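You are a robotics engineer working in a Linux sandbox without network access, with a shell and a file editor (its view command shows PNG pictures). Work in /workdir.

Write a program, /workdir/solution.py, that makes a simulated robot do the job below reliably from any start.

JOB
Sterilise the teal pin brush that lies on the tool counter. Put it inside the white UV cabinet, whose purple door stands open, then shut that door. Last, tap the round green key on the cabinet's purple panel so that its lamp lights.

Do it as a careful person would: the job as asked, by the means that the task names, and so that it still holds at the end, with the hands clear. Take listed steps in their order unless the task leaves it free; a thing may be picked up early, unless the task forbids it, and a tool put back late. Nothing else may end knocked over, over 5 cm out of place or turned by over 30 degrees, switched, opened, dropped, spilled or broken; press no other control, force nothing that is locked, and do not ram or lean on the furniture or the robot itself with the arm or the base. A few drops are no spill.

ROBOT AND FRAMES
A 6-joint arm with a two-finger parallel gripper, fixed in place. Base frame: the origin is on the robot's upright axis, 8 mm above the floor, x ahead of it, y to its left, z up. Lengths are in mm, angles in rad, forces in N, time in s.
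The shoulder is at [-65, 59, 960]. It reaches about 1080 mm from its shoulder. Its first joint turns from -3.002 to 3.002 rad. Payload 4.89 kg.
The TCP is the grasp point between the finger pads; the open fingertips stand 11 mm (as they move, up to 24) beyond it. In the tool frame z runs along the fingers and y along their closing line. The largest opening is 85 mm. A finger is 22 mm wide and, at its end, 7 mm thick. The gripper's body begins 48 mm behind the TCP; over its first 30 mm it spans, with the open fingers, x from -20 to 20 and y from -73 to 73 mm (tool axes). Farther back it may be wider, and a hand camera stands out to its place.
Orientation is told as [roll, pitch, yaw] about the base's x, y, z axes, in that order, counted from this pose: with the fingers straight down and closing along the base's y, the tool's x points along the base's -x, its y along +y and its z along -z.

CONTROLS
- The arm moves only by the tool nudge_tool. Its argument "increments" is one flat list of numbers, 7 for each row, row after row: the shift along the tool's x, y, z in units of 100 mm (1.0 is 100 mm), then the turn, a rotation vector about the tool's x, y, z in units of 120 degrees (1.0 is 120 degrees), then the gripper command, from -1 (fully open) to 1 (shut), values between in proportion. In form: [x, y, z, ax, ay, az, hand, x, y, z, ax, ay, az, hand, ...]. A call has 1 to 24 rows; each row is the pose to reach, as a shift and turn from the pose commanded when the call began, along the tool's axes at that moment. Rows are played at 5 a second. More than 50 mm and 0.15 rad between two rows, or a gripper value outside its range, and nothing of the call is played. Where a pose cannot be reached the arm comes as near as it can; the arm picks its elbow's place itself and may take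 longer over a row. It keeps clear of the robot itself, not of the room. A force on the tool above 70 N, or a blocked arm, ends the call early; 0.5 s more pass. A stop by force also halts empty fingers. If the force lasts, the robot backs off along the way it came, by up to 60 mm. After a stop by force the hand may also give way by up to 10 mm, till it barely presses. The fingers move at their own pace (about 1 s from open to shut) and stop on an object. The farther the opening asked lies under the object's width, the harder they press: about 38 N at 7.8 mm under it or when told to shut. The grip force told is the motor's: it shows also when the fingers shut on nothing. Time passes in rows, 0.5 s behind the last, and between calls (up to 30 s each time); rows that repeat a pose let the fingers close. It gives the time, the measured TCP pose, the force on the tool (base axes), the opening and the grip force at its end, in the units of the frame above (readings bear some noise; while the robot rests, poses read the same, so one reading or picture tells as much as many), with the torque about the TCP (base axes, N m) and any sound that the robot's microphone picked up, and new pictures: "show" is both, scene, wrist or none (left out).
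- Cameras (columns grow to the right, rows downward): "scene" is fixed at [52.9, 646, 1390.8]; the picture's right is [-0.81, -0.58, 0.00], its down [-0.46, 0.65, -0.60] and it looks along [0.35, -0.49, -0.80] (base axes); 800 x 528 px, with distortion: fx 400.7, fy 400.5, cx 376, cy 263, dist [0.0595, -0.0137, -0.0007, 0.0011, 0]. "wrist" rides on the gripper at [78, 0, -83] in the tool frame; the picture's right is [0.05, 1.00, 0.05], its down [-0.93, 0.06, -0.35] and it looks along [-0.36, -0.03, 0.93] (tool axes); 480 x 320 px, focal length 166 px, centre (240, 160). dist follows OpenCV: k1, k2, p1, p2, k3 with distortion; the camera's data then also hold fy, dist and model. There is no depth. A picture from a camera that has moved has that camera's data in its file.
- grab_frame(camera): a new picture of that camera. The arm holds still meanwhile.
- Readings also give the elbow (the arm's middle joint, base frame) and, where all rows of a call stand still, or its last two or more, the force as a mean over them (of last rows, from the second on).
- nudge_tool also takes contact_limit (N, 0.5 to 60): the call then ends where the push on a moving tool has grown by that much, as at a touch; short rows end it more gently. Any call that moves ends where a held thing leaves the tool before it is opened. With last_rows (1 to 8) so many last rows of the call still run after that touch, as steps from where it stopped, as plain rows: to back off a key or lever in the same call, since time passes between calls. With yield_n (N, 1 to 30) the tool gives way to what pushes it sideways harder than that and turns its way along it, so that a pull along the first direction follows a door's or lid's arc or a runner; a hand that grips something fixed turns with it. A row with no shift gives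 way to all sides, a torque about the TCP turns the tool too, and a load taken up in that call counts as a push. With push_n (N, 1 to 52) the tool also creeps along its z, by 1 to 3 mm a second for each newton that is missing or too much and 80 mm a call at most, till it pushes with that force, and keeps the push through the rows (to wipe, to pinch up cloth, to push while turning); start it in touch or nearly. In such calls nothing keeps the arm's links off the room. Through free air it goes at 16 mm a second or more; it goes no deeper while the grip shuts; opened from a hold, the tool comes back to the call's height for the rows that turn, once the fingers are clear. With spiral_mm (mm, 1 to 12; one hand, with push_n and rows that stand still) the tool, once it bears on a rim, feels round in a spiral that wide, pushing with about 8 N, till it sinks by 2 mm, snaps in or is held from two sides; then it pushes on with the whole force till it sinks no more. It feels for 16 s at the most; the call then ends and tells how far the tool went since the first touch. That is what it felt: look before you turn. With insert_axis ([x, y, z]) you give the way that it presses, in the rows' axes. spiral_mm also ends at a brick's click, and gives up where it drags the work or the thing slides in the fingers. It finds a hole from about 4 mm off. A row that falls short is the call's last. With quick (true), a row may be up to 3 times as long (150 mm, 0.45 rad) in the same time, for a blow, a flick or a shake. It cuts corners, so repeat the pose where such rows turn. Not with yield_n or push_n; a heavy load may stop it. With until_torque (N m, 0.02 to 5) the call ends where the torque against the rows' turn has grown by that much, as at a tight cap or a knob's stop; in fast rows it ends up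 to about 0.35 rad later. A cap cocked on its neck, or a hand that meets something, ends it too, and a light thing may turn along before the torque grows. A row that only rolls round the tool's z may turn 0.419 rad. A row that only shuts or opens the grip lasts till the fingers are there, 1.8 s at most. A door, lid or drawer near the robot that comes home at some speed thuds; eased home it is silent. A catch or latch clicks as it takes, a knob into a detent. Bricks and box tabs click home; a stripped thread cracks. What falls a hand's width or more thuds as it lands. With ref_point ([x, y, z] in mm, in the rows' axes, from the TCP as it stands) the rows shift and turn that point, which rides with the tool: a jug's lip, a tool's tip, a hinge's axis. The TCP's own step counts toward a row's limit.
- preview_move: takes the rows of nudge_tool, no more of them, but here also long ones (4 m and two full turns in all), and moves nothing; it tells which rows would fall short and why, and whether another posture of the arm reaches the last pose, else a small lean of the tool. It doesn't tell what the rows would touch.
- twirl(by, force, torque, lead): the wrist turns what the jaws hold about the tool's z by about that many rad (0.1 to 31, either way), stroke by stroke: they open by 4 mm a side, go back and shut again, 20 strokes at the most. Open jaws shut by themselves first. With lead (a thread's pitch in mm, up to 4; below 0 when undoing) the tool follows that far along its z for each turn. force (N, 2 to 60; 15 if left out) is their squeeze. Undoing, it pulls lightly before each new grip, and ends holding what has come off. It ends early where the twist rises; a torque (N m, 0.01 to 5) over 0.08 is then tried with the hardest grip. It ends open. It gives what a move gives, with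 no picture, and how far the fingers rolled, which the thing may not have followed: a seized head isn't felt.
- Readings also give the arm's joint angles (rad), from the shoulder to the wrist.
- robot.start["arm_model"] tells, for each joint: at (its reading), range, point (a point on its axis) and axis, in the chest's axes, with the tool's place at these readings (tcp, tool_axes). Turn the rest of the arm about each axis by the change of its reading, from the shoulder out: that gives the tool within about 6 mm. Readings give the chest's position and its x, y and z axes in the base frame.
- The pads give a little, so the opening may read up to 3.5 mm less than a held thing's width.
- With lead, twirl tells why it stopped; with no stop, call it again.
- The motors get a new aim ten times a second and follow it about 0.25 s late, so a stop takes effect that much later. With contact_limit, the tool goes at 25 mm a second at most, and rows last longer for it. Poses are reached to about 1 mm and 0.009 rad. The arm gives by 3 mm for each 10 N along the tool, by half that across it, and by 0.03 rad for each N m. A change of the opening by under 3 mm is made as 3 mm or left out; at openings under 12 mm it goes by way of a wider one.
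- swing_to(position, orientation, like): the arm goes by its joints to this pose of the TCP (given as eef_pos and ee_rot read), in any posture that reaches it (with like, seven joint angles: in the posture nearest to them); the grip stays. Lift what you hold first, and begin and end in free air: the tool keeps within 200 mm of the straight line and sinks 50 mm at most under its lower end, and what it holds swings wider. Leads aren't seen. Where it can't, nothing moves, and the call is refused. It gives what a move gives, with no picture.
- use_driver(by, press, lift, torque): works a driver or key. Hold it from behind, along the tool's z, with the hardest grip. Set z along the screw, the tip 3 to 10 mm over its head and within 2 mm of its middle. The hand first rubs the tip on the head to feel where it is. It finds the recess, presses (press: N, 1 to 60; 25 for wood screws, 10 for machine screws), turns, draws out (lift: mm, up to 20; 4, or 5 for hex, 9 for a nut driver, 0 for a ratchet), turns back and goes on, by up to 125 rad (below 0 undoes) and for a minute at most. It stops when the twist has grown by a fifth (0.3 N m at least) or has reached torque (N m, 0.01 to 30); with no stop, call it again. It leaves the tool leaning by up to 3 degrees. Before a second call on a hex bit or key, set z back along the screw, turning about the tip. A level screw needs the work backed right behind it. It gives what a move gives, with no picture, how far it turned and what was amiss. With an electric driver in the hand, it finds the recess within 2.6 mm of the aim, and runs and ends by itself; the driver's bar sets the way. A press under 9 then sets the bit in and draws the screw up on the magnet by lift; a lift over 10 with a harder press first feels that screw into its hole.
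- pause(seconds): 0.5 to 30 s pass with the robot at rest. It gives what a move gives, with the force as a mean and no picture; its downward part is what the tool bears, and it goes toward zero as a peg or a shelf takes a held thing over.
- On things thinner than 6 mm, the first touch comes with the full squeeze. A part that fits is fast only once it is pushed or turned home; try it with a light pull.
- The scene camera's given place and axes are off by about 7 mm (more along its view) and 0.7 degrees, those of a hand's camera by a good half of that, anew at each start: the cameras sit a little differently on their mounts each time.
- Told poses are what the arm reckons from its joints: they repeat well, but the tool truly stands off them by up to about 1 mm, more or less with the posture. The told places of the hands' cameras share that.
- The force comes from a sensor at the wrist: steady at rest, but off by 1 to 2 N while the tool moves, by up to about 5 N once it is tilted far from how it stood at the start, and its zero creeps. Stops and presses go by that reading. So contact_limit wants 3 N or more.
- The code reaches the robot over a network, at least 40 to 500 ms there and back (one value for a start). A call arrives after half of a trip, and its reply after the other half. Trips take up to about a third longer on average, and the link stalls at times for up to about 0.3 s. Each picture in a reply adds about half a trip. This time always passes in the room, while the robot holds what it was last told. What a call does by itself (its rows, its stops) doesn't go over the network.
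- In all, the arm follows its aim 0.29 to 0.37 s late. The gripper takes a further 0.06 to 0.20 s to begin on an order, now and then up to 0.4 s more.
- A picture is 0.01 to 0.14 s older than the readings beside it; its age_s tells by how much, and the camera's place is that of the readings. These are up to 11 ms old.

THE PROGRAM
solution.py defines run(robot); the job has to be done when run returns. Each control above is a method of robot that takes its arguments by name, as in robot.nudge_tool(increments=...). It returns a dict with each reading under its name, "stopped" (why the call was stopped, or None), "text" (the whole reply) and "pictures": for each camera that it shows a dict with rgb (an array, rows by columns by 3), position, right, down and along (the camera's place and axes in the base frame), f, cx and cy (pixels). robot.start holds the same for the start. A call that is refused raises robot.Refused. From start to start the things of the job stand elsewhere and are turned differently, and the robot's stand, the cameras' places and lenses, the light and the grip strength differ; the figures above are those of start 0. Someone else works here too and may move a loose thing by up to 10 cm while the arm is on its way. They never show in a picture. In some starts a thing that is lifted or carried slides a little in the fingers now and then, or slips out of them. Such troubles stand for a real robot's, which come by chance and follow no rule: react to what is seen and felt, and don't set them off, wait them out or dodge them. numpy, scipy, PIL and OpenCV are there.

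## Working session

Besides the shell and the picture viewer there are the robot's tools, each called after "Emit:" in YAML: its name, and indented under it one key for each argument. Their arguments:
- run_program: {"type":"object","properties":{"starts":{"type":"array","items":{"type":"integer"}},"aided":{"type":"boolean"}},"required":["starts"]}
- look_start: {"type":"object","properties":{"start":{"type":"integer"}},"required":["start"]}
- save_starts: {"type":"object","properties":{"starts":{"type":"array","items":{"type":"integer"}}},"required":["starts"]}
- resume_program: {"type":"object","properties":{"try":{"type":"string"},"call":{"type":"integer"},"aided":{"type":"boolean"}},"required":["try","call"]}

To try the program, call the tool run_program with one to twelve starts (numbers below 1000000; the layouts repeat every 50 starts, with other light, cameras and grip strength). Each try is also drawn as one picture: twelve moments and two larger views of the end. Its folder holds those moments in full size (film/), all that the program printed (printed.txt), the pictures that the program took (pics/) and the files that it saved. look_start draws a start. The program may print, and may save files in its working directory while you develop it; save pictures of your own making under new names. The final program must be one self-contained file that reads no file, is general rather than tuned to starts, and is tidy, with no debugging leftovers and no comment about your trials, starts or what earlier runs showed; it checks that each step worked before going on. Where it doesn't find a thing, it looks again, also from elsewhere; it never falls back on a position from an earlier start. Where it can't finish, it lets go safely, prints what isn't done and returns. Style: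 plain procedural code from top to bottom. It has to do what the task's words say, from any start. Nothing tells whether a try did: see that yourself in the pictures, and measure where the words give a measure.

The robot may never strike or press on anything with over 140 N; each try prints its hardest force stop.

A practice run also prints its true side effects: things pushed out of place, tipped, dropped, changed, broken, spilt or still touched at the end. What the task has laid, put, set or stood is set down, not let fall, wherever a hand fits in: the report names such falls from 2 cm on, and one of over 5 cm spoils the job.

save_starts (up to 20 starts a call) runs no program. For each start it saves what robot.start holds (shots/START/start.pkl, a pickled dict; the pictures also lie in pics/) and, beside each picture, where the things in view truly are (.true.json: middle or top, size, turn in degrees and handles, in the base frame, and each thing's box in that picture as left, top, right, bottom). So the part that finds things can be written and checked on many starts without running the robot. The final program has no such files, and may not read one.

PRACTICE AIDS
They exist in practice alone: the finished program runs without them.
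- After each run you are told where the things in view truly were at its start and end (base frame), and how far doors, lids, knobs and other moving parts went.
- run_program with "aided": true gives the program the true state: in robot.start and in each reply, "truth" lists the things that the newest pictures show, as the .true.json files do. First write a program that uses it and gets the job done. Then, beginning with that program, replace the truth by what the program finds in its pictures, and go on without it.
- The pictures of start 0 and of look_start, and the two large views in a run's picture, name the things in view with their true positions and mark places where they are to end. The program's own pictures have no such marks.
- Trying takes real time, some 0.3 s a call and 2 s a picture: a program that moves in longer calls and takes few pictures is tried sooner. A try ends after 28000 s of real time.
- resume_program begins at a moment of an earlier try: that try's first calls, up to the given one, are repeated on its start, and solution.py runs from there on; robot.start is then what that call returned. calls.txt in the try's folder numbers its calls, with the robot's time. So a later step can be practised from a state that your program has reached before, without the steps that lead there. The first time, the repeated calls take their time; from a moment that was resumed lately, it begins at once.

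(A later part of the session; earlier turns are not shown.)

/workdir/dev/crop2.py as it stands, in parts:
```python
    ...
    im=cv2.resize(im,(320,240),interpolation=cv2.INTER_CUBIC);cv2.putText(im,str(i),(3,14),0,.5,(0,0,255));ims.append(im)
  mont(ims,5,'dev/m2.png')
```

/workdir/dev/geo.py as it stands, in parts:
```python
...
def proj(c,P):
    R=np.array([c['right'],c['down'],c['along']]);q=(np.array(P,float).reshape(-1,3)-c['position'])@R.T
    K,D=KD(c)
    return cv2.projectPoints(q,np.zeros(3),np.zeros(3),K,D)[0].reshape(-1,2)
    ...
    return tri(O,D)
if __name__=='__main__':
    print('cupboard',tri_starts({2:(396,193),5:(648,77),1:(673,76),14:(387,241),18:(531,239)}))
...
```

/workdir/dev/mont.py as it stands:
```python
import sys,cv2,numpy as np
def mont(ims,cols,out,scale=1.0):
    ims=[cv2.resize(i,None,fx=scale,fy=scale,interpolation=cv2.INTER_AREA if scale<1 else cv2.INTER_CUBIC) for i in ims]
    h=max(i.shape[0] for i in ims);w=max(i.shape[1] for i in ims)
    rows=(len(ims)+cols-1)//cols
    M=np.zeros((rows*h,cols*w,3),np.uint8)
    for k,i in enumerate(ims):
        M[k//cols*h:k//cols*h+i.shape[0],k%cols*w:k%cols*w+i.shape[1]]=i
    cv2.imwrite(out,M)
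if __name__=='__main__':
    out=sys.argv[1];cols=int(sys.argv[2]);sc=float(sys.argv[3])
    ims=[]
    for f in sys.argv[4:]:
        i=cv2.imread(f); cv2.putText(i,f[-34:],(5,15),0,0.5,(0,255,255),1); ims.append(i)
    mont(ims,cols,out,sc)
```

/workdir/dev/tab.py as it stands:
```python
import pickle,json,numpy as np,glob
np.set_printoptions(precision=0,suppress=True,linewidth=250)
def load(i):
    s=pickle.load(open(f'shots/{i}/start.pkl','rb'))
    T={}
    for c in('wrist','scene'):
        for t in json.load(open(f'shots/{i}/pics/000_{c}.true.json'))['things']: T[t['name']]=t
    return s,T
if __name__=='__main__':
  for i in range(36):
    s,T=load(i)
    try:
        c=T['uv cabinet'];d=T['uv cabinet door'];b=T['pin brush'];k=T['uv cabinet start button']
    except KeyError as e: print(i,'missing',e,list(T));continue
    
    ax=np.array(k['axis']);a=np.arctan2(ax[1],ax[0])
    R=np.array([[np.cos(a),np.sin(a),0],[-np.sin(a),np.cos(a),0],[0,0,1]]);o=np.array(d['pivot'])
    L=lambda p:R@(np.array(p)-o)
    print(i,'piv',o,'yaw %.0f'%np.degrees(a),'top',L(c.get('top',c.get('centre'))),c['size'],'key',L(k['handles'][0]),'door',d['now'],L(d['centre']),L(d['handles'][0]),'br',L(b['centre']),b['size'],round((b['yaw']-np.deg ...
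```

```bash
cd /workdir; cat > dev/lib0.py <<'E'
import numpy as np, cv2, pickle
from scipy.spatial.transform import Rotation as Rot
np.set_printoptions(precision=1, suppress=True, linewidth=200)
DOWN = np.diag([-1.0, 1.0, -1.0])
now = {}
log = []
def rz(a): return Rot.from_rotvec([0, 0, a]).as_matrix()
def wrap(a): return (a + np.pi) % (2 * np.pi) - np.pi
def pose():
    return np.array(now['eef_pos'], float), Rot.from_euler('xyz', now['ee_rot']).as_matrix() @ DOWN
def tool(yaw, tilt=0.0, towards=None):
    towards = yaw if towards is None else towards
    return Rot.from_rotvec(tilt * np.array([np.sin(towards), -np.cos(towards), 0])).as_matrix() @ rz(yaw) @ DOWN
def arm(p, R):
    z = R[:, 2]; w2 = p - 242 * z; d = w2 - [60, 0, 960]
    j1 = np.arctan2(d[1], d[0]) - np.arcsin(min(1, 134 / np.hypot(d[0], d[1])))
    n = np.array([-np.sin(j1), np.cos(j1), 0]); u = np.cross(z, n); u /= np.linalg.norm(u)
    j6 = np.arctan2(np.cross(-u, R[:, 0]) @ z, -u @ R[:, 0])
    return j1, j6
def split(p, R):
    ax = np.cross([0, 0, -1], R[:, 2]); s = np.linalg.norm(ax)
    lean = ax / max(s, 1e-9) * np.arctan2(s, -R[2, 2])
    Y = Rot.from_rotvec(-lean).as_matrix() @ R @ DOWN
    j1, j6 = arm(p, R)
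    yaw = j1 - j6 + wrap(np.arctan2(Y[1, 0], Y[0, 0]) - j1 + j6)
    return np.r_[p, lean[:2], yaw]
def join(v): return v[:3], Rot.from_rotvec([v[3], v[4], 0]).as_matrix() @ rz(v[5]) @ DOWN
def move(robot, goals, opening, step=40, turn=0.12, **kw):
    a = split(*pose()); path = []
    for g in goals:
        b = split(*g)
        n = int(max(np.linalg.norm((b - a)[:3]) / step, np.linalg.norm((b - a)[3:]) / turn)) + 1
        path += [join(a + (b - a) * k / n) for k in range(1, n + 1)]; a = b
    show = kw.pop('show', None)
    for i in range(0, len(path), 24):
        p0, R0 = pose(); rows = []
        for p, R in path[i:i + 24]:
            rows += [*(R0.T @ (p - p0) / 100), *(Rot.from_matrix(R0.T @ R).as_rotvec() / np.radians(120)), 1 - 2 * opening / 85]
        if show and i + 24 >= len(path): kw['show'] = show
        now.update(robot.nudge_tool(increments=[float(x) for x in rows], **kw))
        if now['stopped']:
            print('STOPPED', now['stopped']); return False
    return True
def snap(robot, cam, tag=''):
    r = robot.grab_frame(camera=cam)
    log.append(dict(tag=tag, cam=cam, pic=r['pictures'][cam], truth=r.get('truth'), pose=pose(), width=now['width']))
    pickle.dump(log, open('log.pkl', 'wb'))
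    return r
def frame(T):
    d = T['uv cabinet door']; k = T['uv cabinet start button']
    o = np.array(d['pivot']); v = np.array(k['centre']) - o
    sc = np.hypot(v[0], v[1]) / 352.1
    a = np.arctan2(v[1], v[0]) - np.arctan2(-352, 8.3)
    return o, sc, a
E
cat dev/lib0.py > solution.py; cat >> solution.py <<'E'
def run(robot):
    now.update(robot.start)
    T = {t['name']: t for t in robot.start['truth']}
    o, s, a = frame(T)
    W = lambda x, y, z: o + s * rz(a) @ np.array([x, y, z], float)
    L = lambda p: rz(-a) @ (np.array(p) - o) / s
    rad = np.radians
    p, R = pose()
    move(robot, [(p + [0, 0, 60], R)], 85)
    for x, y, z, h, t in [(-150, -200, 330, 0, 20), (-170, -330, 260, 10, 25), (-150, -110, 260, -25, 25), (-90, -220, 280, 0, 0), (-150, -170, 130, 0, 40), (-90, -330, 130, 0, 40)]:
        move(robot, [(W(x, y, z), tool(a + rad(h), rad(t)))], 85)
        print(L(now['eef_pos']), now['joint angles'], arm(*pose()), now['wrist_force'])
        r = snap(robot, 'wrist', 'look')
    print(now['text']); print(r['text']); print(r.keys())
    T.update({t['name']: t for t in snap(robot, 'scene')['truth']})
    b = T['pin brush']; c = np.array(b['centre']); h = rad(b['yaw'])
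    move(robot, [(W(-140, -200, 260), tool(a)), (c + [0, 0, 240], tool(h)), (c + [0, 0, 90], tool(h))], 85)
    snap(robot, 'wrist', 'brush')
    move(robot, [(c + [0, 0, 50], tool(h))], 50)
    snap(robot, 'wrist', 'brush')
    move(robot, [(c + [0, 0, 70], tool(h + np.pi / 2, rad(25)))], 85)
    snap(robot, 'wrist', 'brush')
    move(robot, [(c + [0, 0, 100], tool(h + np.pi / 2, rad(0)))] * 6, 0)
    snap(robot, 'wrist', 'brush'); snap(robot, 'scene')
    print(robot.preview_move(increments=[0, 0, -1, 0, 0, 0, 0, 9, 0, -1, 0, 0, 0, 0,  0, 0, -1, 0, 0, 1.4, 0]))
    print(robot.preview_move(increments=[0, 0, -1, 0, 0, 0, 0]))
E
```

```text
(no output)
```

Emit:
run_program:
  starts: [0]
  aided: true

```text
start 0: the program ran to its end; ended at 25 s after 25 calls; force stops 0; side effects: none; picture: runs/003_start0/film.png
truly, at the start (base frame, mm): pin brush middle [462.0, 458.0, 827.0], turned -9.0 degrees; uv cabinet top [687.0, 448.0, 822.0], turned -85.0 degrees; uv cabinet door middle [421.0, 594.0, 908.0], turned to 105.0 degrees (shut 0.0, open 105.0); uv cabinet start button middle [598.0, 257.0, 869.0], slid to -0.0 (shut 0.0, open 4.0); coarse comb middle [418.0, 601.0, 815.0], turned 93.0 degrees; ear cleaner bottle middle [321.0, 766.0, 859.0], turned -146.0 degrees
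truly, at the end (base frame, mm): pin brush middle [462.0, 458.0, 827.0], turned -9.0 degrees; uv cabinet top [687.0, 448.0, 822.0], turned -85.0 degrees; uv cabinet door middle [421.0, 594.0, 908.0], turned to 105.0 degrees (shut 0.0, open 105.0); coarse comb middle [418.0, 601.0, 815.0], turned 93.0 degrees; uv cabinet middle [701.0, 407.0, 906.0], turned -85.0 degrees; oat shampoo bottle middle [468.0, 738.0, 905.0], turned -40.0 degrees; ultrasonic bath button middle [561.0, 717.0, 863.0], slid to -0.0 (shut 0.0, open 4.0); ear cleaner bottle middle [321.0, 766.0, 859.0], turned -146.0 degrees; face comb middle [371.0, 813.0, 815.0], turned 119.0 degrees; ultrasonic bath middle [629.0, 798.0, 882.0], turned -85.0 degrees
truly, parts that move: uv cabinet door turns from 0 (shut) to 105 (open) degrees: 105 at the start, 105 to 105 on the way, 105 at the end; uv cabinet start button slides from 0 (shut) to 4 (open) mm: -0 at the start, -0 to -0 on the way, -0 at the end; ultrasonic bath button slides from 0 (shut) to 4 (open) mm: -0 at the start, -0 to -0 on the way, -0 at the end
, 906.0], 'size': [363.0, 224.0, 186.0], 'yaw': -85.0, 'tilt': 0, 'foot_top_z': [812.0, 1000.0]}, {'name': 'oat shampoo bottle', 'centre': [468.0, 738.0, 905.0], 'size': [56.0, 56.0, 186.0], 'yaw': -40.0, 'tilt': 0, 'foot_top_z': [812.0, 998.0]}, {'name': 'ultrasonic bath button', 'centre': [561.0, 717.0, 863.0], 'handles': [[561.0, 717.0, 867.0]], 'moves': 'slides', 'axis': [0.0, 0.0, -1.0], 'now': -0.0, 'shut_open': [0.0, 4.0]}, {'name': 'ear cleaner bottle', 'centre': [321.0, 766.0, 859.0], 'size': [36.0, 36.0, 95.0], 'yaw': -146.0, 'tilt': 0, 'foot_top_z': [812.0, 907.0]}, {'name': 'face comb', 'centre': [371.0, 813.0, 815.0], 'size': [102.0, 35.0, 6.0], 'yaw': 119.0, 'tilt': 0, 'foot_top_z':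 [812.0, 818.0]}, {'name': 'ultrasonic bath', 'centre': [629.0, 798.0, 882.0], 'size': [233.0, 200.0, 140.0], 'yaw': -85.0, 'tilt': 0, 'foot_top_z': [812.0, 952.0]}], 'pictures': {}}
{'stopped': None, 'text': 'every row is in reach', 'every row is in reach': '', 'truth': [{'name': 'pin brush', 'centre': [462.0, 458.0, 827.0], 'size': [169.0, 75.0, 31.0], 'yaw': -9.0, 'tilt': 1, 'foot_top_z': [811.0, 843.0]}, {'name': 'uv cabinet', 'top': [687.0, 448.0, 822.0], 'size': [233.0, 168.0], 'yaw': -85.0}, {'name': 'uv cabinet door', 'centre': [421.0, 594.0, 908.0], 'handles': [[326.0, 647.0, 908.0]], 'moves': 'turns', 'axis': [-0.01, 0.0, -1.0], 'pivot': [560.0, 575.0, 817.0], 'now': 105.0, 'shut_open': [0.0, 105.0]}, {'name': 'coarse comb', 'centre': [418.0, 601.0, 815.0], 'size': [149.0, 35.0, 6.0], 'yaw': 93.0, 'tilt': 0, 'foot_top_z': [812.0, 818.0]}, {'name': 'uv cabinet', 'centre': [701.0, 407.0, 906.0], 'size': [363.0, 224.0, 186.0], 'yaw': -85.0, 'tilt': 0, 'foot_top_z': [812.0, 1000.0]}, {'name': 'oat shampoo bottle', 'centre': [468.0, 738.0, 905.0], 'size': [56.0, 56.0, 186.0], 'yaw': -40.0, 'tilt': 0, 'foot_top_z': [812.0, 998.0]}, {'name': 'ultrasonic bath button', 'centre': [561.0, 717.0, 863.0], 'handles': [[561.0, 717.0, 867.0]], 'moves': 'slides', 'axis': [0.0, 0.0, -1.0], 'now': -0.0, 'shut_open': [0.0, 4.0]}, {'name': 'ear cleaner bottle', 'centre': [321.0, 766.0, 859.0], 'size': [36.0, 36.0, 95.0], 'yaw': -146.0, 'tilt': 0, 'foot_top_z': [812.0, 907.0]}, {'name': 'face comb', 'centre': [371.0, 813.0, 815.0], 'size': [102.0, 35.0, 6.0], 'yaw': 119.0, 'tilt': 0, 'foot_top_z': [812.0, 818.0]}, {'name': 'ultrasonic bath', 'centre': [629.0, 798.0, 882.0], 'size': [233.0, 200.0, 140.0], 'yaw': -85.0, 'tilt': 0, 'foot_top_z': [812.0, 952.0]}], 'pictures': {}}
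```

```bash
cd /workdir; ls runs/003_start0 runs/003_start0/pics; cut -c1-420 runs/003_start0/printed.txt; python3 dev/mont.py dev/m1.png 3 1.3 $(ls runs/003_start0/pics/*wrist.png | tail -10 | head -9)
```

```text
runs/003_start0:
calls.txt
film
film.png
log.pkl
pics
printed.txt
solution.py

runs/003_start0/pics:
000_scene.json
000_scene.png
000_wrist.json
000_wrist.png
003_wrist.json
003_wrist.png
006_wrist.json
006_wrist.png
008_wrist.json
008_wrist.png
010_wrist.json
010_wrist.png
013_wrist.json
013_wrist.png
015_wrist.json
015_wrist.png
016_scene.json
016_scene.png
018_wrist.json
018_wrist.png
020_wrist.json
020_wrist.png
023_wrist.json
023_wrist.png
025_wrist.json
025_wrist.png
026_scene.json
026_scene.png
[-149.4 -200.2  330.6] [0.609, -0.051, 0.0, 1.799, 2.053, 1.737, 0.485] (np.float64(0.6085350101218278), np.float64(0.4850605039747963)) [-0.8, 1.7, -0.9]
[-170.6 -329.9  259.7] [0.326, -0.291, 0.0, 2.22, 2.367, 1.597, 0.052] (np.float64(0.32674353268503925), np.float64(0.05230575956607849)) [0.8, 1.2, -0.7]
[-150.  -109.1  259.5] [0.826, 0.197, 0.0, 1.691, 2.068, 1.97, 1.131] (np.float64(0.8247504824795492), np.float64(1.1300449586577757)) [0.1, 1.4, -0.7]
[ -89.8 -220.6  280.7] [0.461, 0.161, 0.0, 1.58, 1.745, 1.567, 0.363] (np.float64(0.46042560006016886), np.float64(0.36242245754922137)) [-0.2, 1.5, -0.3]
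[-150.  -170.4  130.4] [0.754, 0.248, 0.0, 2.217, 3.044, 1.977, 0.534] (np.float64(0.7538675700038535), np.float64(0.5348457549663803)) [-0.3, 1.7, -0.5]
[ -89.8 -330.8  130.3] [0.356, 0.147, 0.0, 2.393, 3.22, 1.733, 0.201] (np.float64(0.35535092777020905), np.float64(0.19883792263076472)) [-0.5, 2.3, -1.2]
clock: 13.1
eef_pos: [507.3, 267.7, 935.5]
ee_rot: [0.004, -0.698, 0.098]
wrist_force: [-0.5, 2.3, -1.2]
ft_torque: [-0.25, -0.12, -0.21]
width: 85.2
finger_force: 0.0
joint angles: [0.356, 0.147, 0.0, 2.393, 3.22, 1.733, 0.201]
elbow: [115.2, 28.0, 1380.0]
joints allow a turn about the tool's z of: [2.793, -3.142]
chest position: [0.2, 0.0, 960.2]
chest axes: [[1.0, -0.0001, 0.0], [0.0001, 1.0, 0.0], [0.0, 0.0, 1.0]]
taken
dict_keys(['stopped', 'text', 'taken', 'truth', 'pictures'])
{'stopped': None, 'text': 'every row is in reach', 'every row is in reach': '', 'truth': [{'name': 'pin brush', 'centre': [462.0, 458.0, 827.0], 'size': [169.0, 75.0, 31.0], 'yaw': -9.0, 'tilt': 1, 'foot_top_z': [811.0, 843.0]}, {'name': 'uv cabinet', 'top': [687.0, 448.0, 822.0], 'size': [233.0, 168.0], 'yaw': -85.0}, {'name': 'uv cabinet door', 'centre': [421.0, 594.0, 908.0], 'handles': [[326.0, 647.0, 908.0]], 'm
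{'stopped': None, 'text': 'every row is in reach', 'every row is in reach': '', 'truth': [{'name': 'pin brush', 'centre': [462.0, 458.0, 827.0], 'size': [169.0, 75.0, 31.0], 'yaw': -9.0, 'tilt': 1, 'foot_top_z': [811.0, 843.0]}, {'name': 'uv cabinet', 'top': [687.0, 448.0, 822.0], 'size': [233.0, 168.0], 'yaw': -85.0}, {'name': 'uv cabinet door', 'centre': [421.0, 594.0, 908.0], 'handles': [[326.0, 647.0, 908.0]], 'm
```

View /workdir/dev/m1.png

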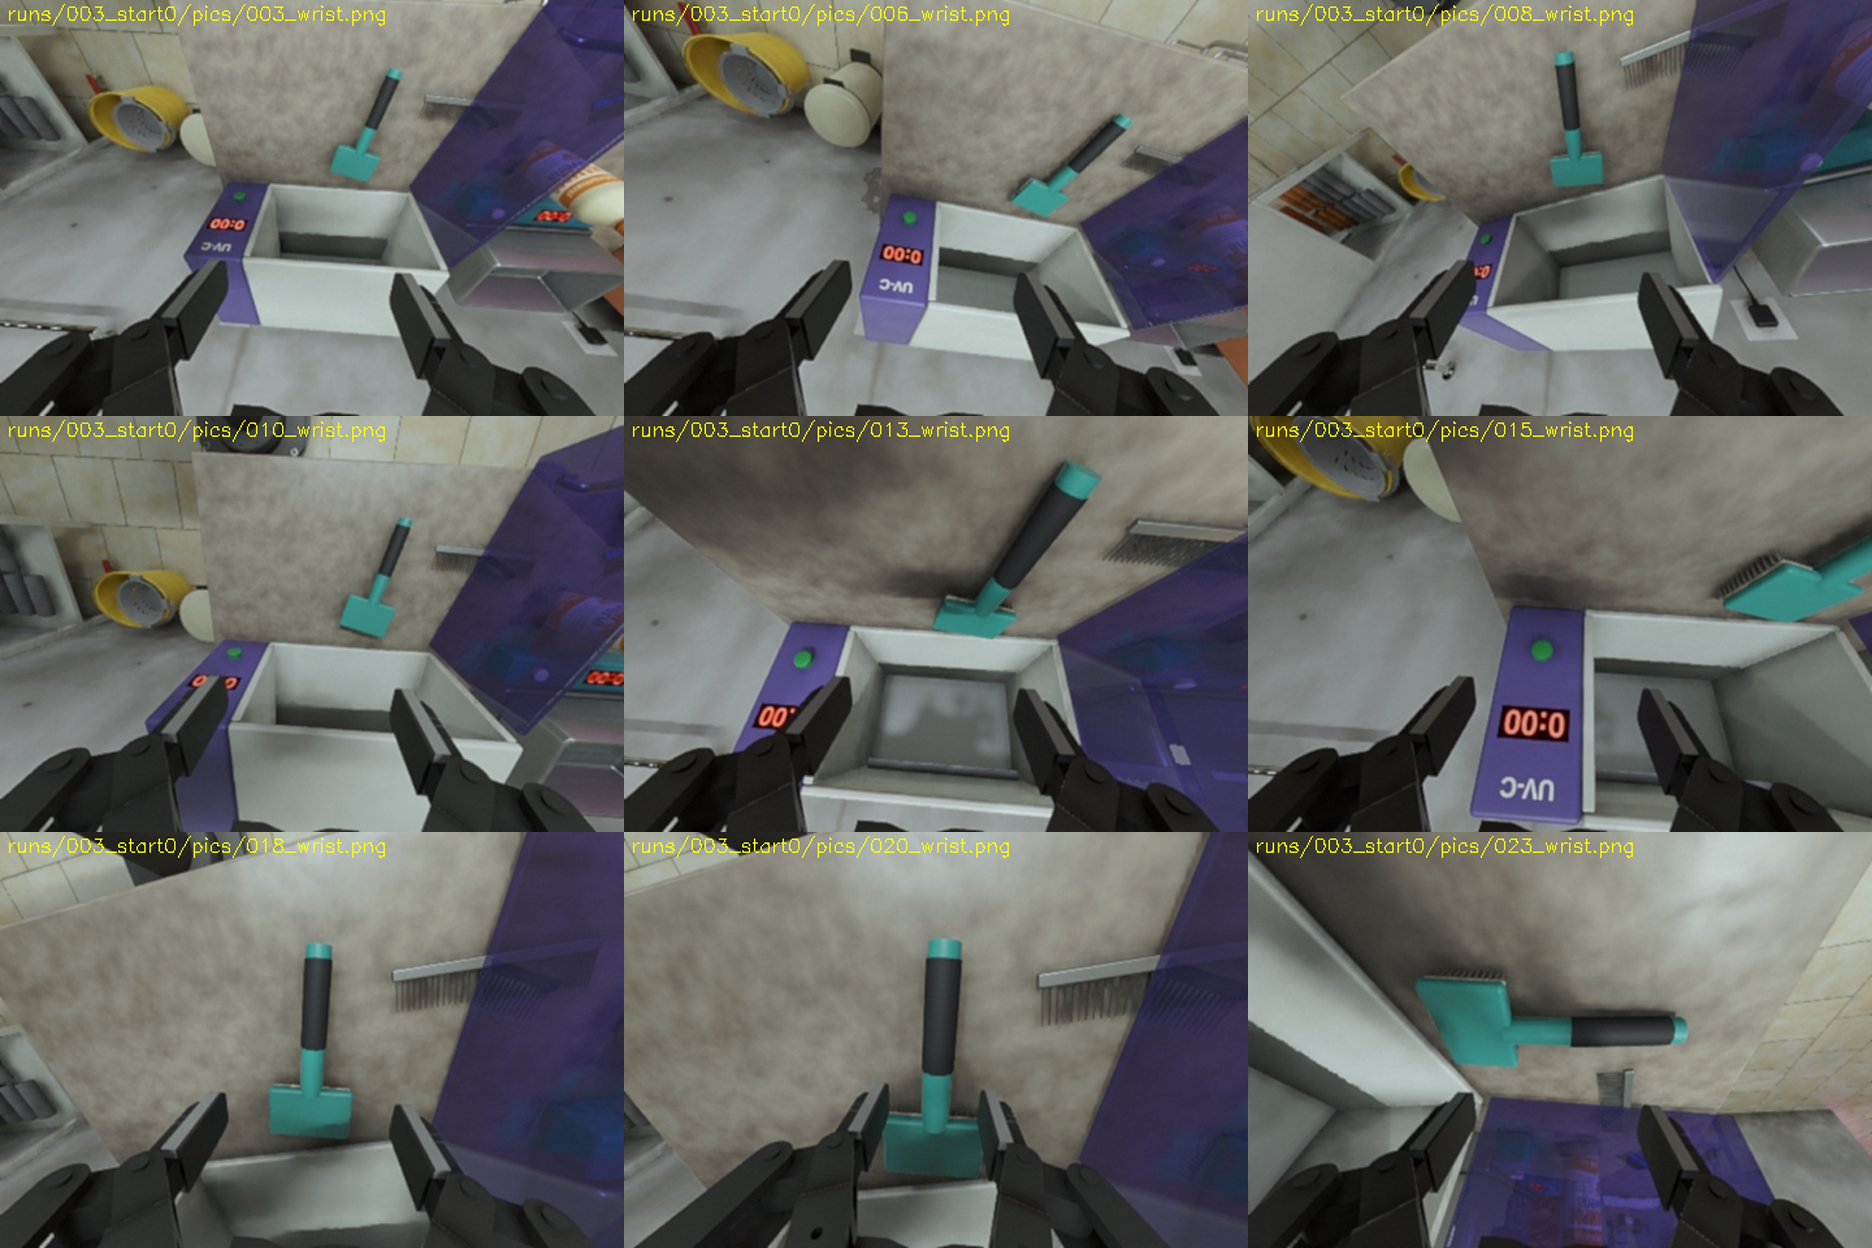

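```bash
cd /workdir; cat > dev/rect.py <<'E'
from geo import *
from mont import mont
log=pickle.load(open('runs/003_start0/log.pkl','rb'))
s,T=load(0);o,R,sc,a=frame(T)
def plane(c,f,u,v,k=2,grid=20):
    U,V=np.meshgrid(np.arange(u[0],u[1],np.sign(u[1]-u[0])/k),np.arange(v[0],v[1],np.sign(v[1]-v[0])/k))
    P=f(U,V);uv=proj(c,P.reshape(-1,3)).reshape(*U.shape,2).astype('f4')
    im=cv2.remap(c['rgb'][:,:,::-1].copy(),uv[...,0],uv[...,1],cv2.INTER_CUBIC)
    for x in range(-500,500,grid):
        px=int((x-u[0])*k*np.sign(u[1]-u[0]));py=int((x-v[0])*k*np.sign(v[1]-v[0]))
        cv2.putText(im,str(x),(px-10,10),0,.3,(0,255,255));cv2.putText(im,str(x),(0,py+3),0,.3,(0,255,255))
        for y in range(-500,500,grid):
            cv2.circle(im,(px,int((y-v[0])*k*np.sign(v[1]-v[0]))),1,(0,255,255),-1)
    return im
if __name__=='__main__':
    front=lambda U,V:o+sc*np.stack([U*0+13.3,U,V],-1)@R.T
    mont([plane(c,front,(20,-420),(220,-20)) for c in(log[1]['pic'],log[4]['pic'],log[5]['pic'],s['pictures']['scene'])],2,'dev/m1.png')
    b=T['pin brush'];h=np.radians(b['yaw']);Rb=np.array([[np.cos(h),-np.sin(h),0],[np.sin(h),np.cos(h),0],[0,0,1]]);ob=np.array(b['centre'][:2]+[812])
    top=lambda U,V:ob+sc*np.stack([U,V,U*0+28],-1)@Rb.T
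    side=lambda U,V:ob+sc*np.stack([U,U*0,V],-1)@Rb.T
    mont([plane(log[7]['pic'],top,(-110,110),(60,-60),3),plane(log[3]['pic'],top,(-110,110),(60,-60),3),plane(log[9]['pic'],side,(-110,110),(80,-40),3),log[10]['pic']['rgb'][:,:,::-1].copy()],2,'dev/m2.png')
E
python3 dev/rect.py
```

```text
(no output)
```

View /workdir/dev/m1.png

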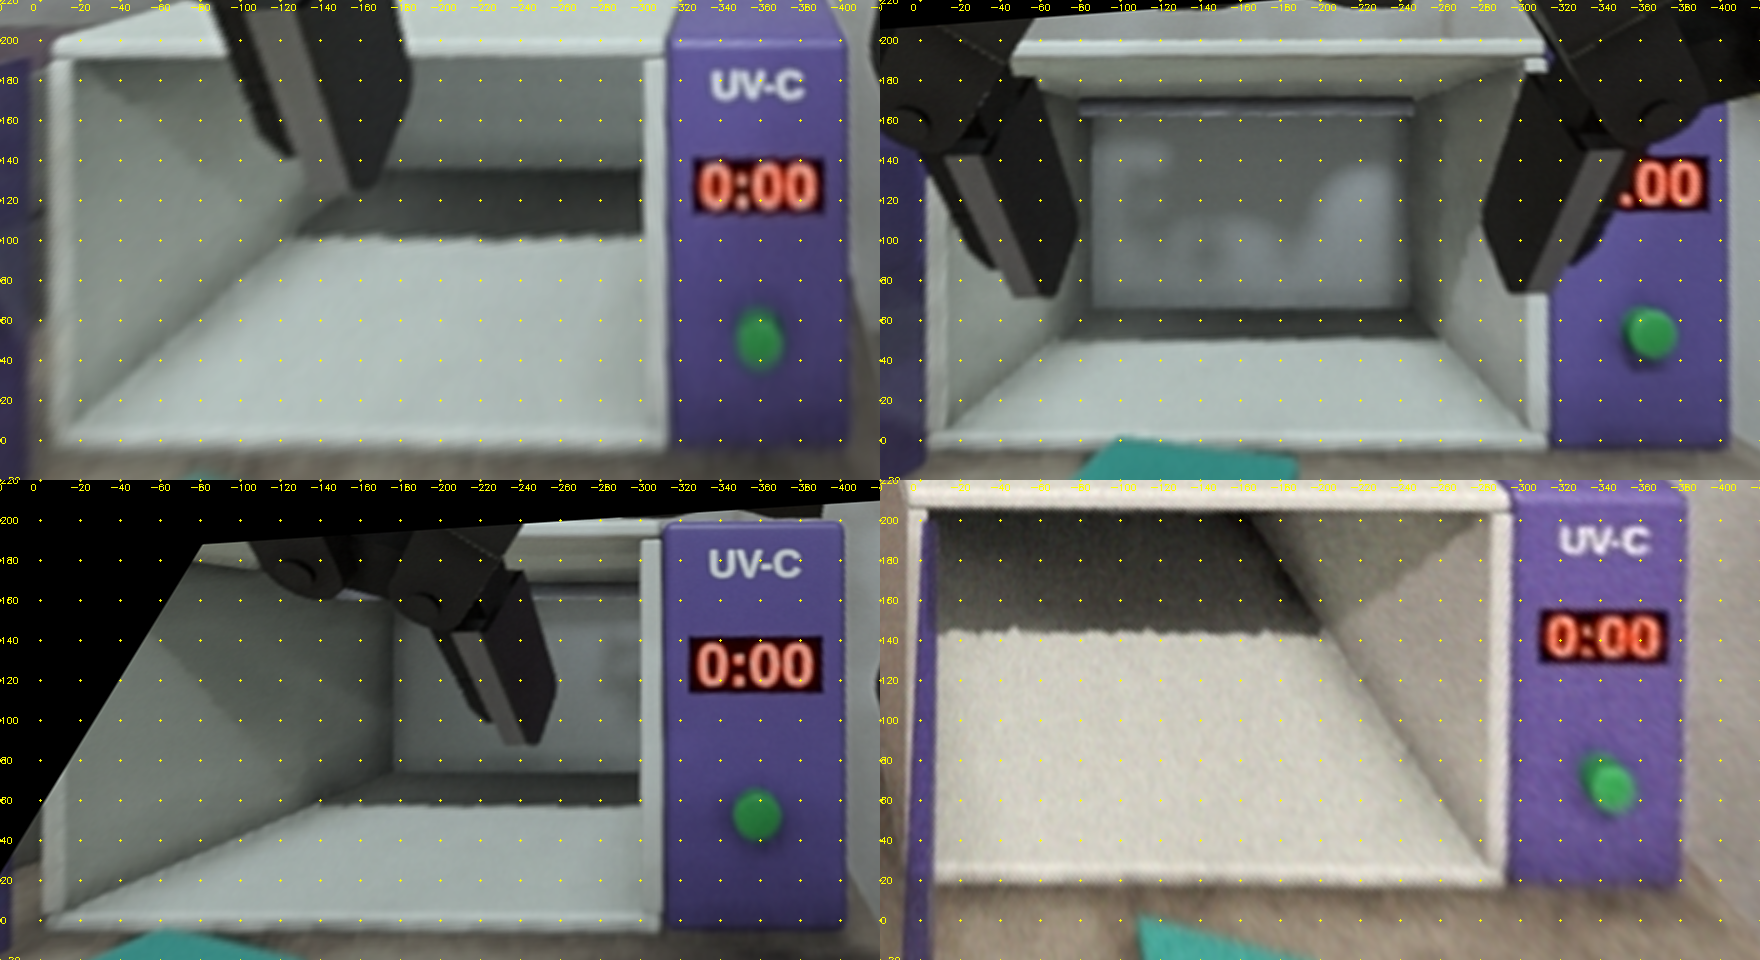

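View /workdir/dev/m2.png

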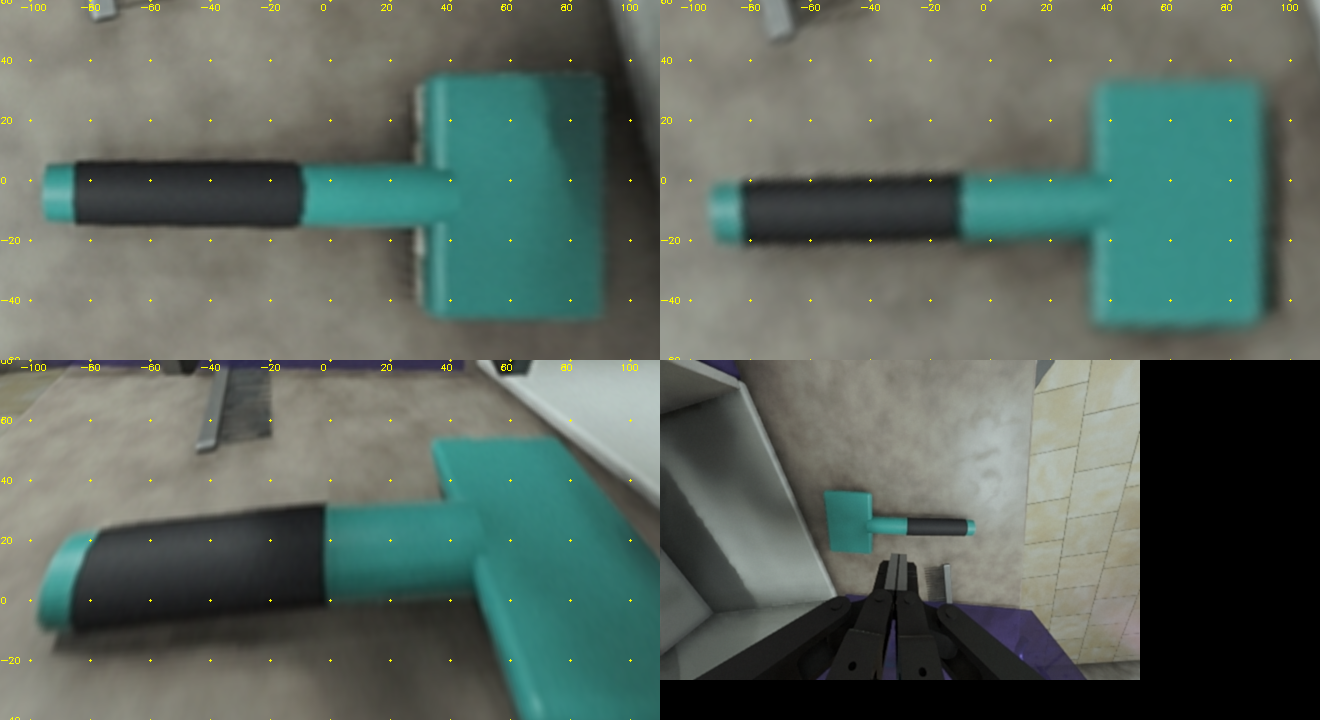

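```bash
cd /workdir; cat > dev/rect2.py <<'E'
from rect import *
from scipy.spatial.transform import Rotation as Rot
ims=[]
for i in (16,8,10):
    s,T=load(i);p=np.array(s['eef_pos']);Rt=np.diag([-1,1,-1.])
    ims.append(plane(s['pictures']['scene'],lambda U,V:p+np.stack([U,U*0,V],-1)@Rt.T,(-100,140),(-320,40),2))
import json
c=json.load(open('runs/003_start0/pics/026_scene.json'));c={k:(np.array(v) if isinstance(v,list) else v) for k,v in c.items()};c['rgb']=log[-1]['pic']['rgb']
p,Rt=log[-1]['pose']
ims.append(plane(c,lambda U,V:p+np.stack([U*0,U,V],-1)@Rt.T,(-100,100),(-320,40),2))
mont(ims,4,'dev/m1.png')
E
python3 dev/rect2.py
```

```text
(no output)
```

View /workdir/dev/m1.png

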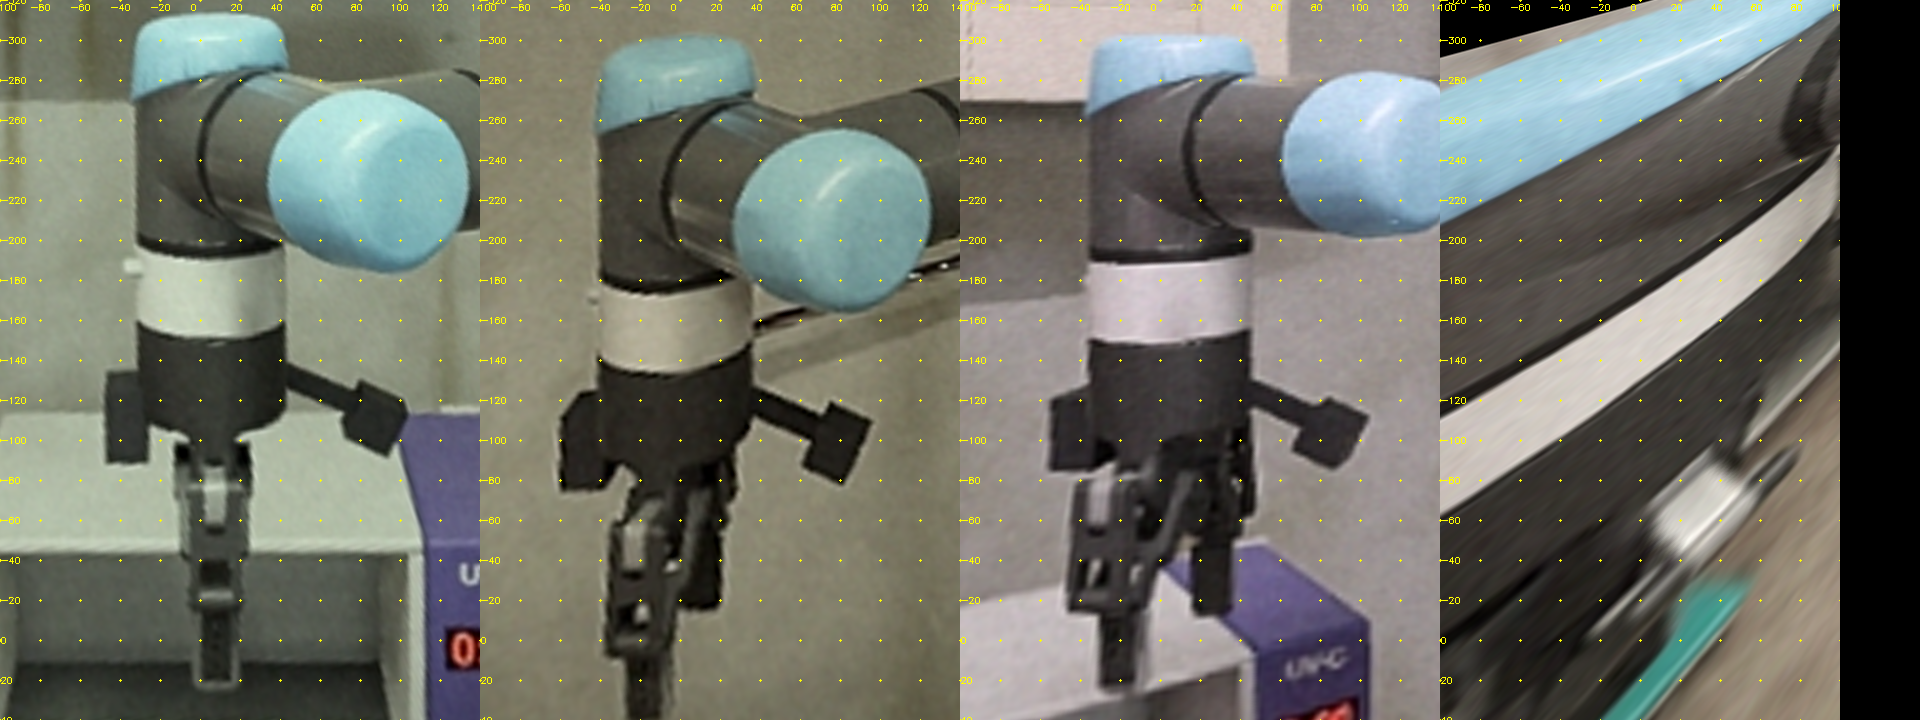

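```bash
cd /workdir; cat > dev/plan0.py <<'E'
from geo import *
from lib0 import tool,rz,wrap
rad=np.radians
def arm(p,R):
    z=R[:,2];w2=p-242*z;d=w2-[60,0,960];r=np.hypot(d[0],d[1])
    if r<170: return None
    j1=np.arctan2(d[1],d[0])-np.arcsin(134/r)
    e=np.array([np.cos(j1),np.sin(j1),0]);n=np.array([-e[1],e[0],0]);u=np.cross(z,n);u/=np.linalg.norm(u)
    w1a=w2-100*u;w1=w1a-127*n;sh=np.array([60,0,960.])+7*n;v=w1-sh;D=np.linalg.norm(v)
    if D>805 or D<130: return None
    j2=np.arctan2(v@e,v[2])-np.arccos((425**2+D*D-392**2)/(2*425*D))
    el=sh+425*(np.sin(j2)*e+[0,0,np.cos(j2)])
    j6=np.arctan2(np.cross(-u,R[:,0])@z,-u@R[:,0])
    return dict(j1=j1,j2=j2,D=D,j6=j6,w2=w2,w1a=w1a,w1=w1,el=el,u=u,n=n,r=r)
def spheres(p,R,w):
    A=arm(p,R)
    if A is None: return None
    H=np.array([[0,50,-65,22],[0,-50,-65,22],[0,w/2+18,-32,18],[0,-w/2-18,-32,18],[-42,0,-92,17],[-42,0,-113,17],[85,0,-95,22]]+[[0,0,-t,40] for t in range(115,280,25)],float)
    H[:,:3]=p+H[:,:3]@R.T
    L=np.vstack([np.linspace(A['w2'],A['w1a']-25*A['u'],5),np.linspace(A['w1a'],A['w1']-25*A['n'],6),np.linspace(A['w1'],A['el'],13)])
    return np.vstack([H,np.c_[L,np.full(len(L),45)]])
def box(q,lo,hi): 
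    d=np.maximum(np.array(lo)-q,q-np.array(hi));return np.linalg.norm(np.maximum(d,0),axis=1)+np.minimum(d.max(1),0)
def clear(F,door,p,R,w,cyl):
    o,Rc,s,a=F;S=spheres(p,R,w)
    if S is None: return -999,-999
    q=(S[:,:3]-o)@Rc/s;qd=q@rz(-door)
    d=np.min([box(q,(13,-398,-5),(260,-296,201)),box(q,(13,-296,191),(260,2,201)),box(q,(13,-8,-5),(260,2,201)),q[:,2]+4.4,box(qd,(0,-307,3),(9,0,198)),box(qd,(-42,-272,45),(0,-260,155))],0)*s-S[:,3]
    dc=np.maximum(np.hypot(q[:,0]-cyl[0],q[:,1]-cyl[1])-cyl[2],q[:,2]-cyl[3])*s-S[:,3]
    return d.min(),dc.min()
if __name__=='__main__':
  for i in range(36):
    st,T=load(i);F=frame(T);o,Rc,s,a=F;W=lambda *p:o+s*Rc@np.array(p,float)
    out=[]
    for cyl in[(-235,-365,75,290),(-225,-372,31,200)]:
        best=[]
        for t in(30,35,40,50,60,70):
          for h in range(-45,46,15):
            for roll in(0,-30,30,-60,60):
                R=tool(a+rad(h+roll),rad(t),a+rad(h));p=W(7,-352,57)-24*R[:,2]-Rc[:,0]*8
                c=clear(F,0,p,R,0,cyl)
                if c[0]>10: best.append((round(c[1]),t,h,roll))
        out.append(max(best))
        best=[]
        for y in(-100,-125,-150):
          for h in(-20,-10,0,10,20):
            R=tool(a+rad(h),rad(45));e=W(54,y,6)+[0,0,32];dv=np.array([np.cos(a+rad(h)),np.sin(a+rad(h)),0])
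            c=np.min([clear(F,rad(T['uv cabinet door']['now']),e-dv*k,R,50,cyl) for k in(0,70,140,215)],0)
            if c[0]>3: best.append((round(c[1]),y,h,round(c[0])))
        out.append(max(best))
    R=tool(a,rad(45));A=arm(W(-165,-150,22),R)
    print(i,((np.array([60,0,0])-o)@Rc)[:2],out,'D %.0f r %.0f w1z %.0f'%(A['D'],A['r'],A['w1'][2]) if A else None)
E
python3 dev/plan0.py
```

```text
0 [-552.5 -524.8] [(22, 60, 45, 60), (-34, -100, -10, 4), (58, 60, 45, 60), (25, -100, -10, 4)] D 352 r 452 w1z 948
1 [-660.6 -302.3] [(-28, 70, 45, 60), (23, -100, -10, 6), (14, 70, 45, 60), (75, -100, -10, 6)] D 274 r 357 w1z 1046
2 [-578.4 -501.4] [(3, 70, 45, 60), (-53, -100, -10, 15), (43, 70, 45, 60), (19, -125, -20, 7)] D 335 r 419 w1z 1065
3 [-556.9 -422.9] [(0, 70, 45, 60), (-26, -100, -10, 7), (40, 70, 45, 60), (31, -100, -10, 7)] D 263 r 364 w1z 977
4 [-578.6  185.7] [(13, 60, -30, -60), (87, -100, 10, 8), (62, 60, -30, -60), (137, -100, 10, 8)] D 330 r 415 w1z 1105
5 [-572.2 -486.5] [(-1, 70, 45, 60), (-47, -125, -20, 6), (40, 70, 45, 60), (22, -125, -20, 6)] D 319 r 405 w1z 1056
6 [-566.1  348.3] [(-25, 35, -15, 60), (107, -150, -10, 8), (47, 30, 30, 0), (156, -150, -10, 8)] D 438 r 546 w1z 1041
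7 [-704.1 -383.7] [(-3, 70, 45, 60), (2, -100, -10, 7), (37, 70, 45, 60), (57, -100, -10, 7)] D 349 r 435 w1z 1033
8 [-505.7 -607.9] [(33, 60, 45, 60), (-44, -100, -10, 6), (65, 60, 45, 0), (17, -100, -10, 6)] D 399 r 502 w1z 981
9 [-648.1   71.5] [(-33, 35, 45, -60), (33, -125, 0, 15), (43, 30, 30, 0), (83, -125, 0, 15)] D 277 r 386 w1z 981
10 [-585.1 -495.2] [(16, 60, 45, 60), (-36, -100, -10, 4), (53, 60, 45, 60), (21, -100, -10, 4)] D 346 r 444 w1z 945
11 [-662.  -387.5] [(11, 70, 45, 60), (-28, -125, -10, 5), (49, 70, 45, 60), (22, -125, -10, 5)] D 325 r 419 w1z 968
12 [-543.3 -298.4] [(-32, 70, 45, 60), (6, -100, -10, 7), (24, 35, 45, -60), (55, -100, -10, 7)] D 163 r 269 w1z 971
13 [-576.  -503.1] [(24, 70, 45, 60), (-44, -100, -10, 8), (61, 70, 45, 60), (17, -100, -10, 8)] D 340 r 439 w1z 981
14 [-698.9 -300.4] [(-22, 70, 45, 60), (25, -100, -10, 6), (20, 70, 45, 60), (76, -100, -10, 6)] D 306 r 392 w1z 1033
15 [-470.5  349.8] [(-18, 35, 45, -60), (55, -150, 0, 12), (40, 40, 45, -30), (101, -150, 0, 12)] D 393 r 508 w1z 1009
16 [-610.4 -514.8] [(10, 70, 45, 60), (-51, -100, -10, 13), (50, 70, 45, 60), (8, -100, -10, 13)] D 368 r 448 w1z 1072
17 [-546.4 -505.1] [(8, 70, 45, 60), (-48, -125, -20, 3), (48, 70, 45, 60), (20, -125, -20, 3)] D 320 r 413 w1z 1036
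18 [-566.3  290.8] [(-24, 35, 45, -60), (61, -150, 0, 19), (47, 30, 30, 0), (109, -150, 0, 19)] D 384 r 494 w1z 1028
19 [-610.8 -440.1] [(-11, 70, 45, 60), (-23, -100, -10, 15), (30, 70, 45, 60), (33, -100, -10, 15)] D 310 r 390 w1z 1062
20 [-523.7 -502.1] [(17, 70, 45, 60), (-40, -150, -20, 18), (55, 70, 45, 60), (21, -100, -10, 8)] D 308 r 410 w1z 986
21 [-608.2 -475.4] [(2, 70, 45, 60), (-38, -100, -10, 13), (42, 70, 45, 60), (18, -100, -10, 13)] D 337 r 419 w1z 1066
22 [-643.6 -291.9] [(-41, 70, 45, 60), (15, -150, -20, 3), (2, 70, 45, 60), (69, -150, -20, 3)] D 257 r 330 w1z 1071
23 [-494.5  321.7] [(-19, 35, 45, -60), (78, -125, 0, 3), (41, 40, 45, -30), (124, -125, 0, 3)] D 373 r 490 w1z 999
24 [-578.4 -512. ] [(19, 60, 45, 60), (-40, -100, -10, 5), (55, 60, 45, 60), (18, -100, -10, 5)] D 355 r 454 w1z 966
25 [-611.  -394.2] [(0, 70, 45, 60), (-17, -100, -10, 4), (40, 70, 45, 60), (35, -100, -10, 4)] D 283 r 379 w1z 990
26 [-617.4 -336.3] [(-32, 70, 45, 60), (13, -125, -20, 5), (10, 70, 45, 60), (67, -100, -10, 13)] D 250 r 333 w1z 1049
27 [-612.3 -453.4] [(25, 70, 45, 60), (-50, -100, 0, 11), (55, 70, 45, 60), (5, -100, 0, 11)] D 335 r 431 w1z 944
28 [-635.3 -370.3] [(-17, 70, 45, 60), (2, -125, -20, 4), (25, 70, 45, 60), (55, -125, -20, 4)] D 285 r 370 w1z 1042
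29 [-605.1  106.1] [(-32, 40, -15, 60), (77, -100, 0, 15), (39, 35, 45, -60), (130, -100, 0, 15)] D 280 r 371 w1z 1077
30 [-495.5 -549.6] [(15, 70, 45, 60), (-45, -125, -20, 3), (54, 70, 45, 60), (24, -125, -20, 3)] D 336 r 430 w1z 1045
31 [-578.2 -494.9] [(13, 60, 45, 60), (-49, -125, -10, 10), (51, 60, 45, 60), (10, -125, -10, 10)] D 339 r 438 w1z 960
32 [-608.5 -455. ] [(17, 70, 45, 60), (-33, -100, -10, 7), (55, 70, 45, 60), (25, -100, -10, 7)] D 325 r 422 w1z 972
33 [-601.7 -446.3] [(-8, 70, 45, 60), (-28, -100, -10, 14), (33, 70, 45, 60), (28, -100, -10, 14)] D 311 r 392 w1z 1064
34 [-705.5 -409.8] [(15, 70, 45, 60), (-12, -100, -10, 8), (54, 70, 45, 60), (39, -100, -10, 8)] D 372 r 464 w1z 988
35 [-596.6 -494.1] [(7, 70, 45, 60), (-47, -100, -10, 13), (47, 70, 45, 60), (18, -100, -10, 13)] D 343 r 427 w1z 1058
```

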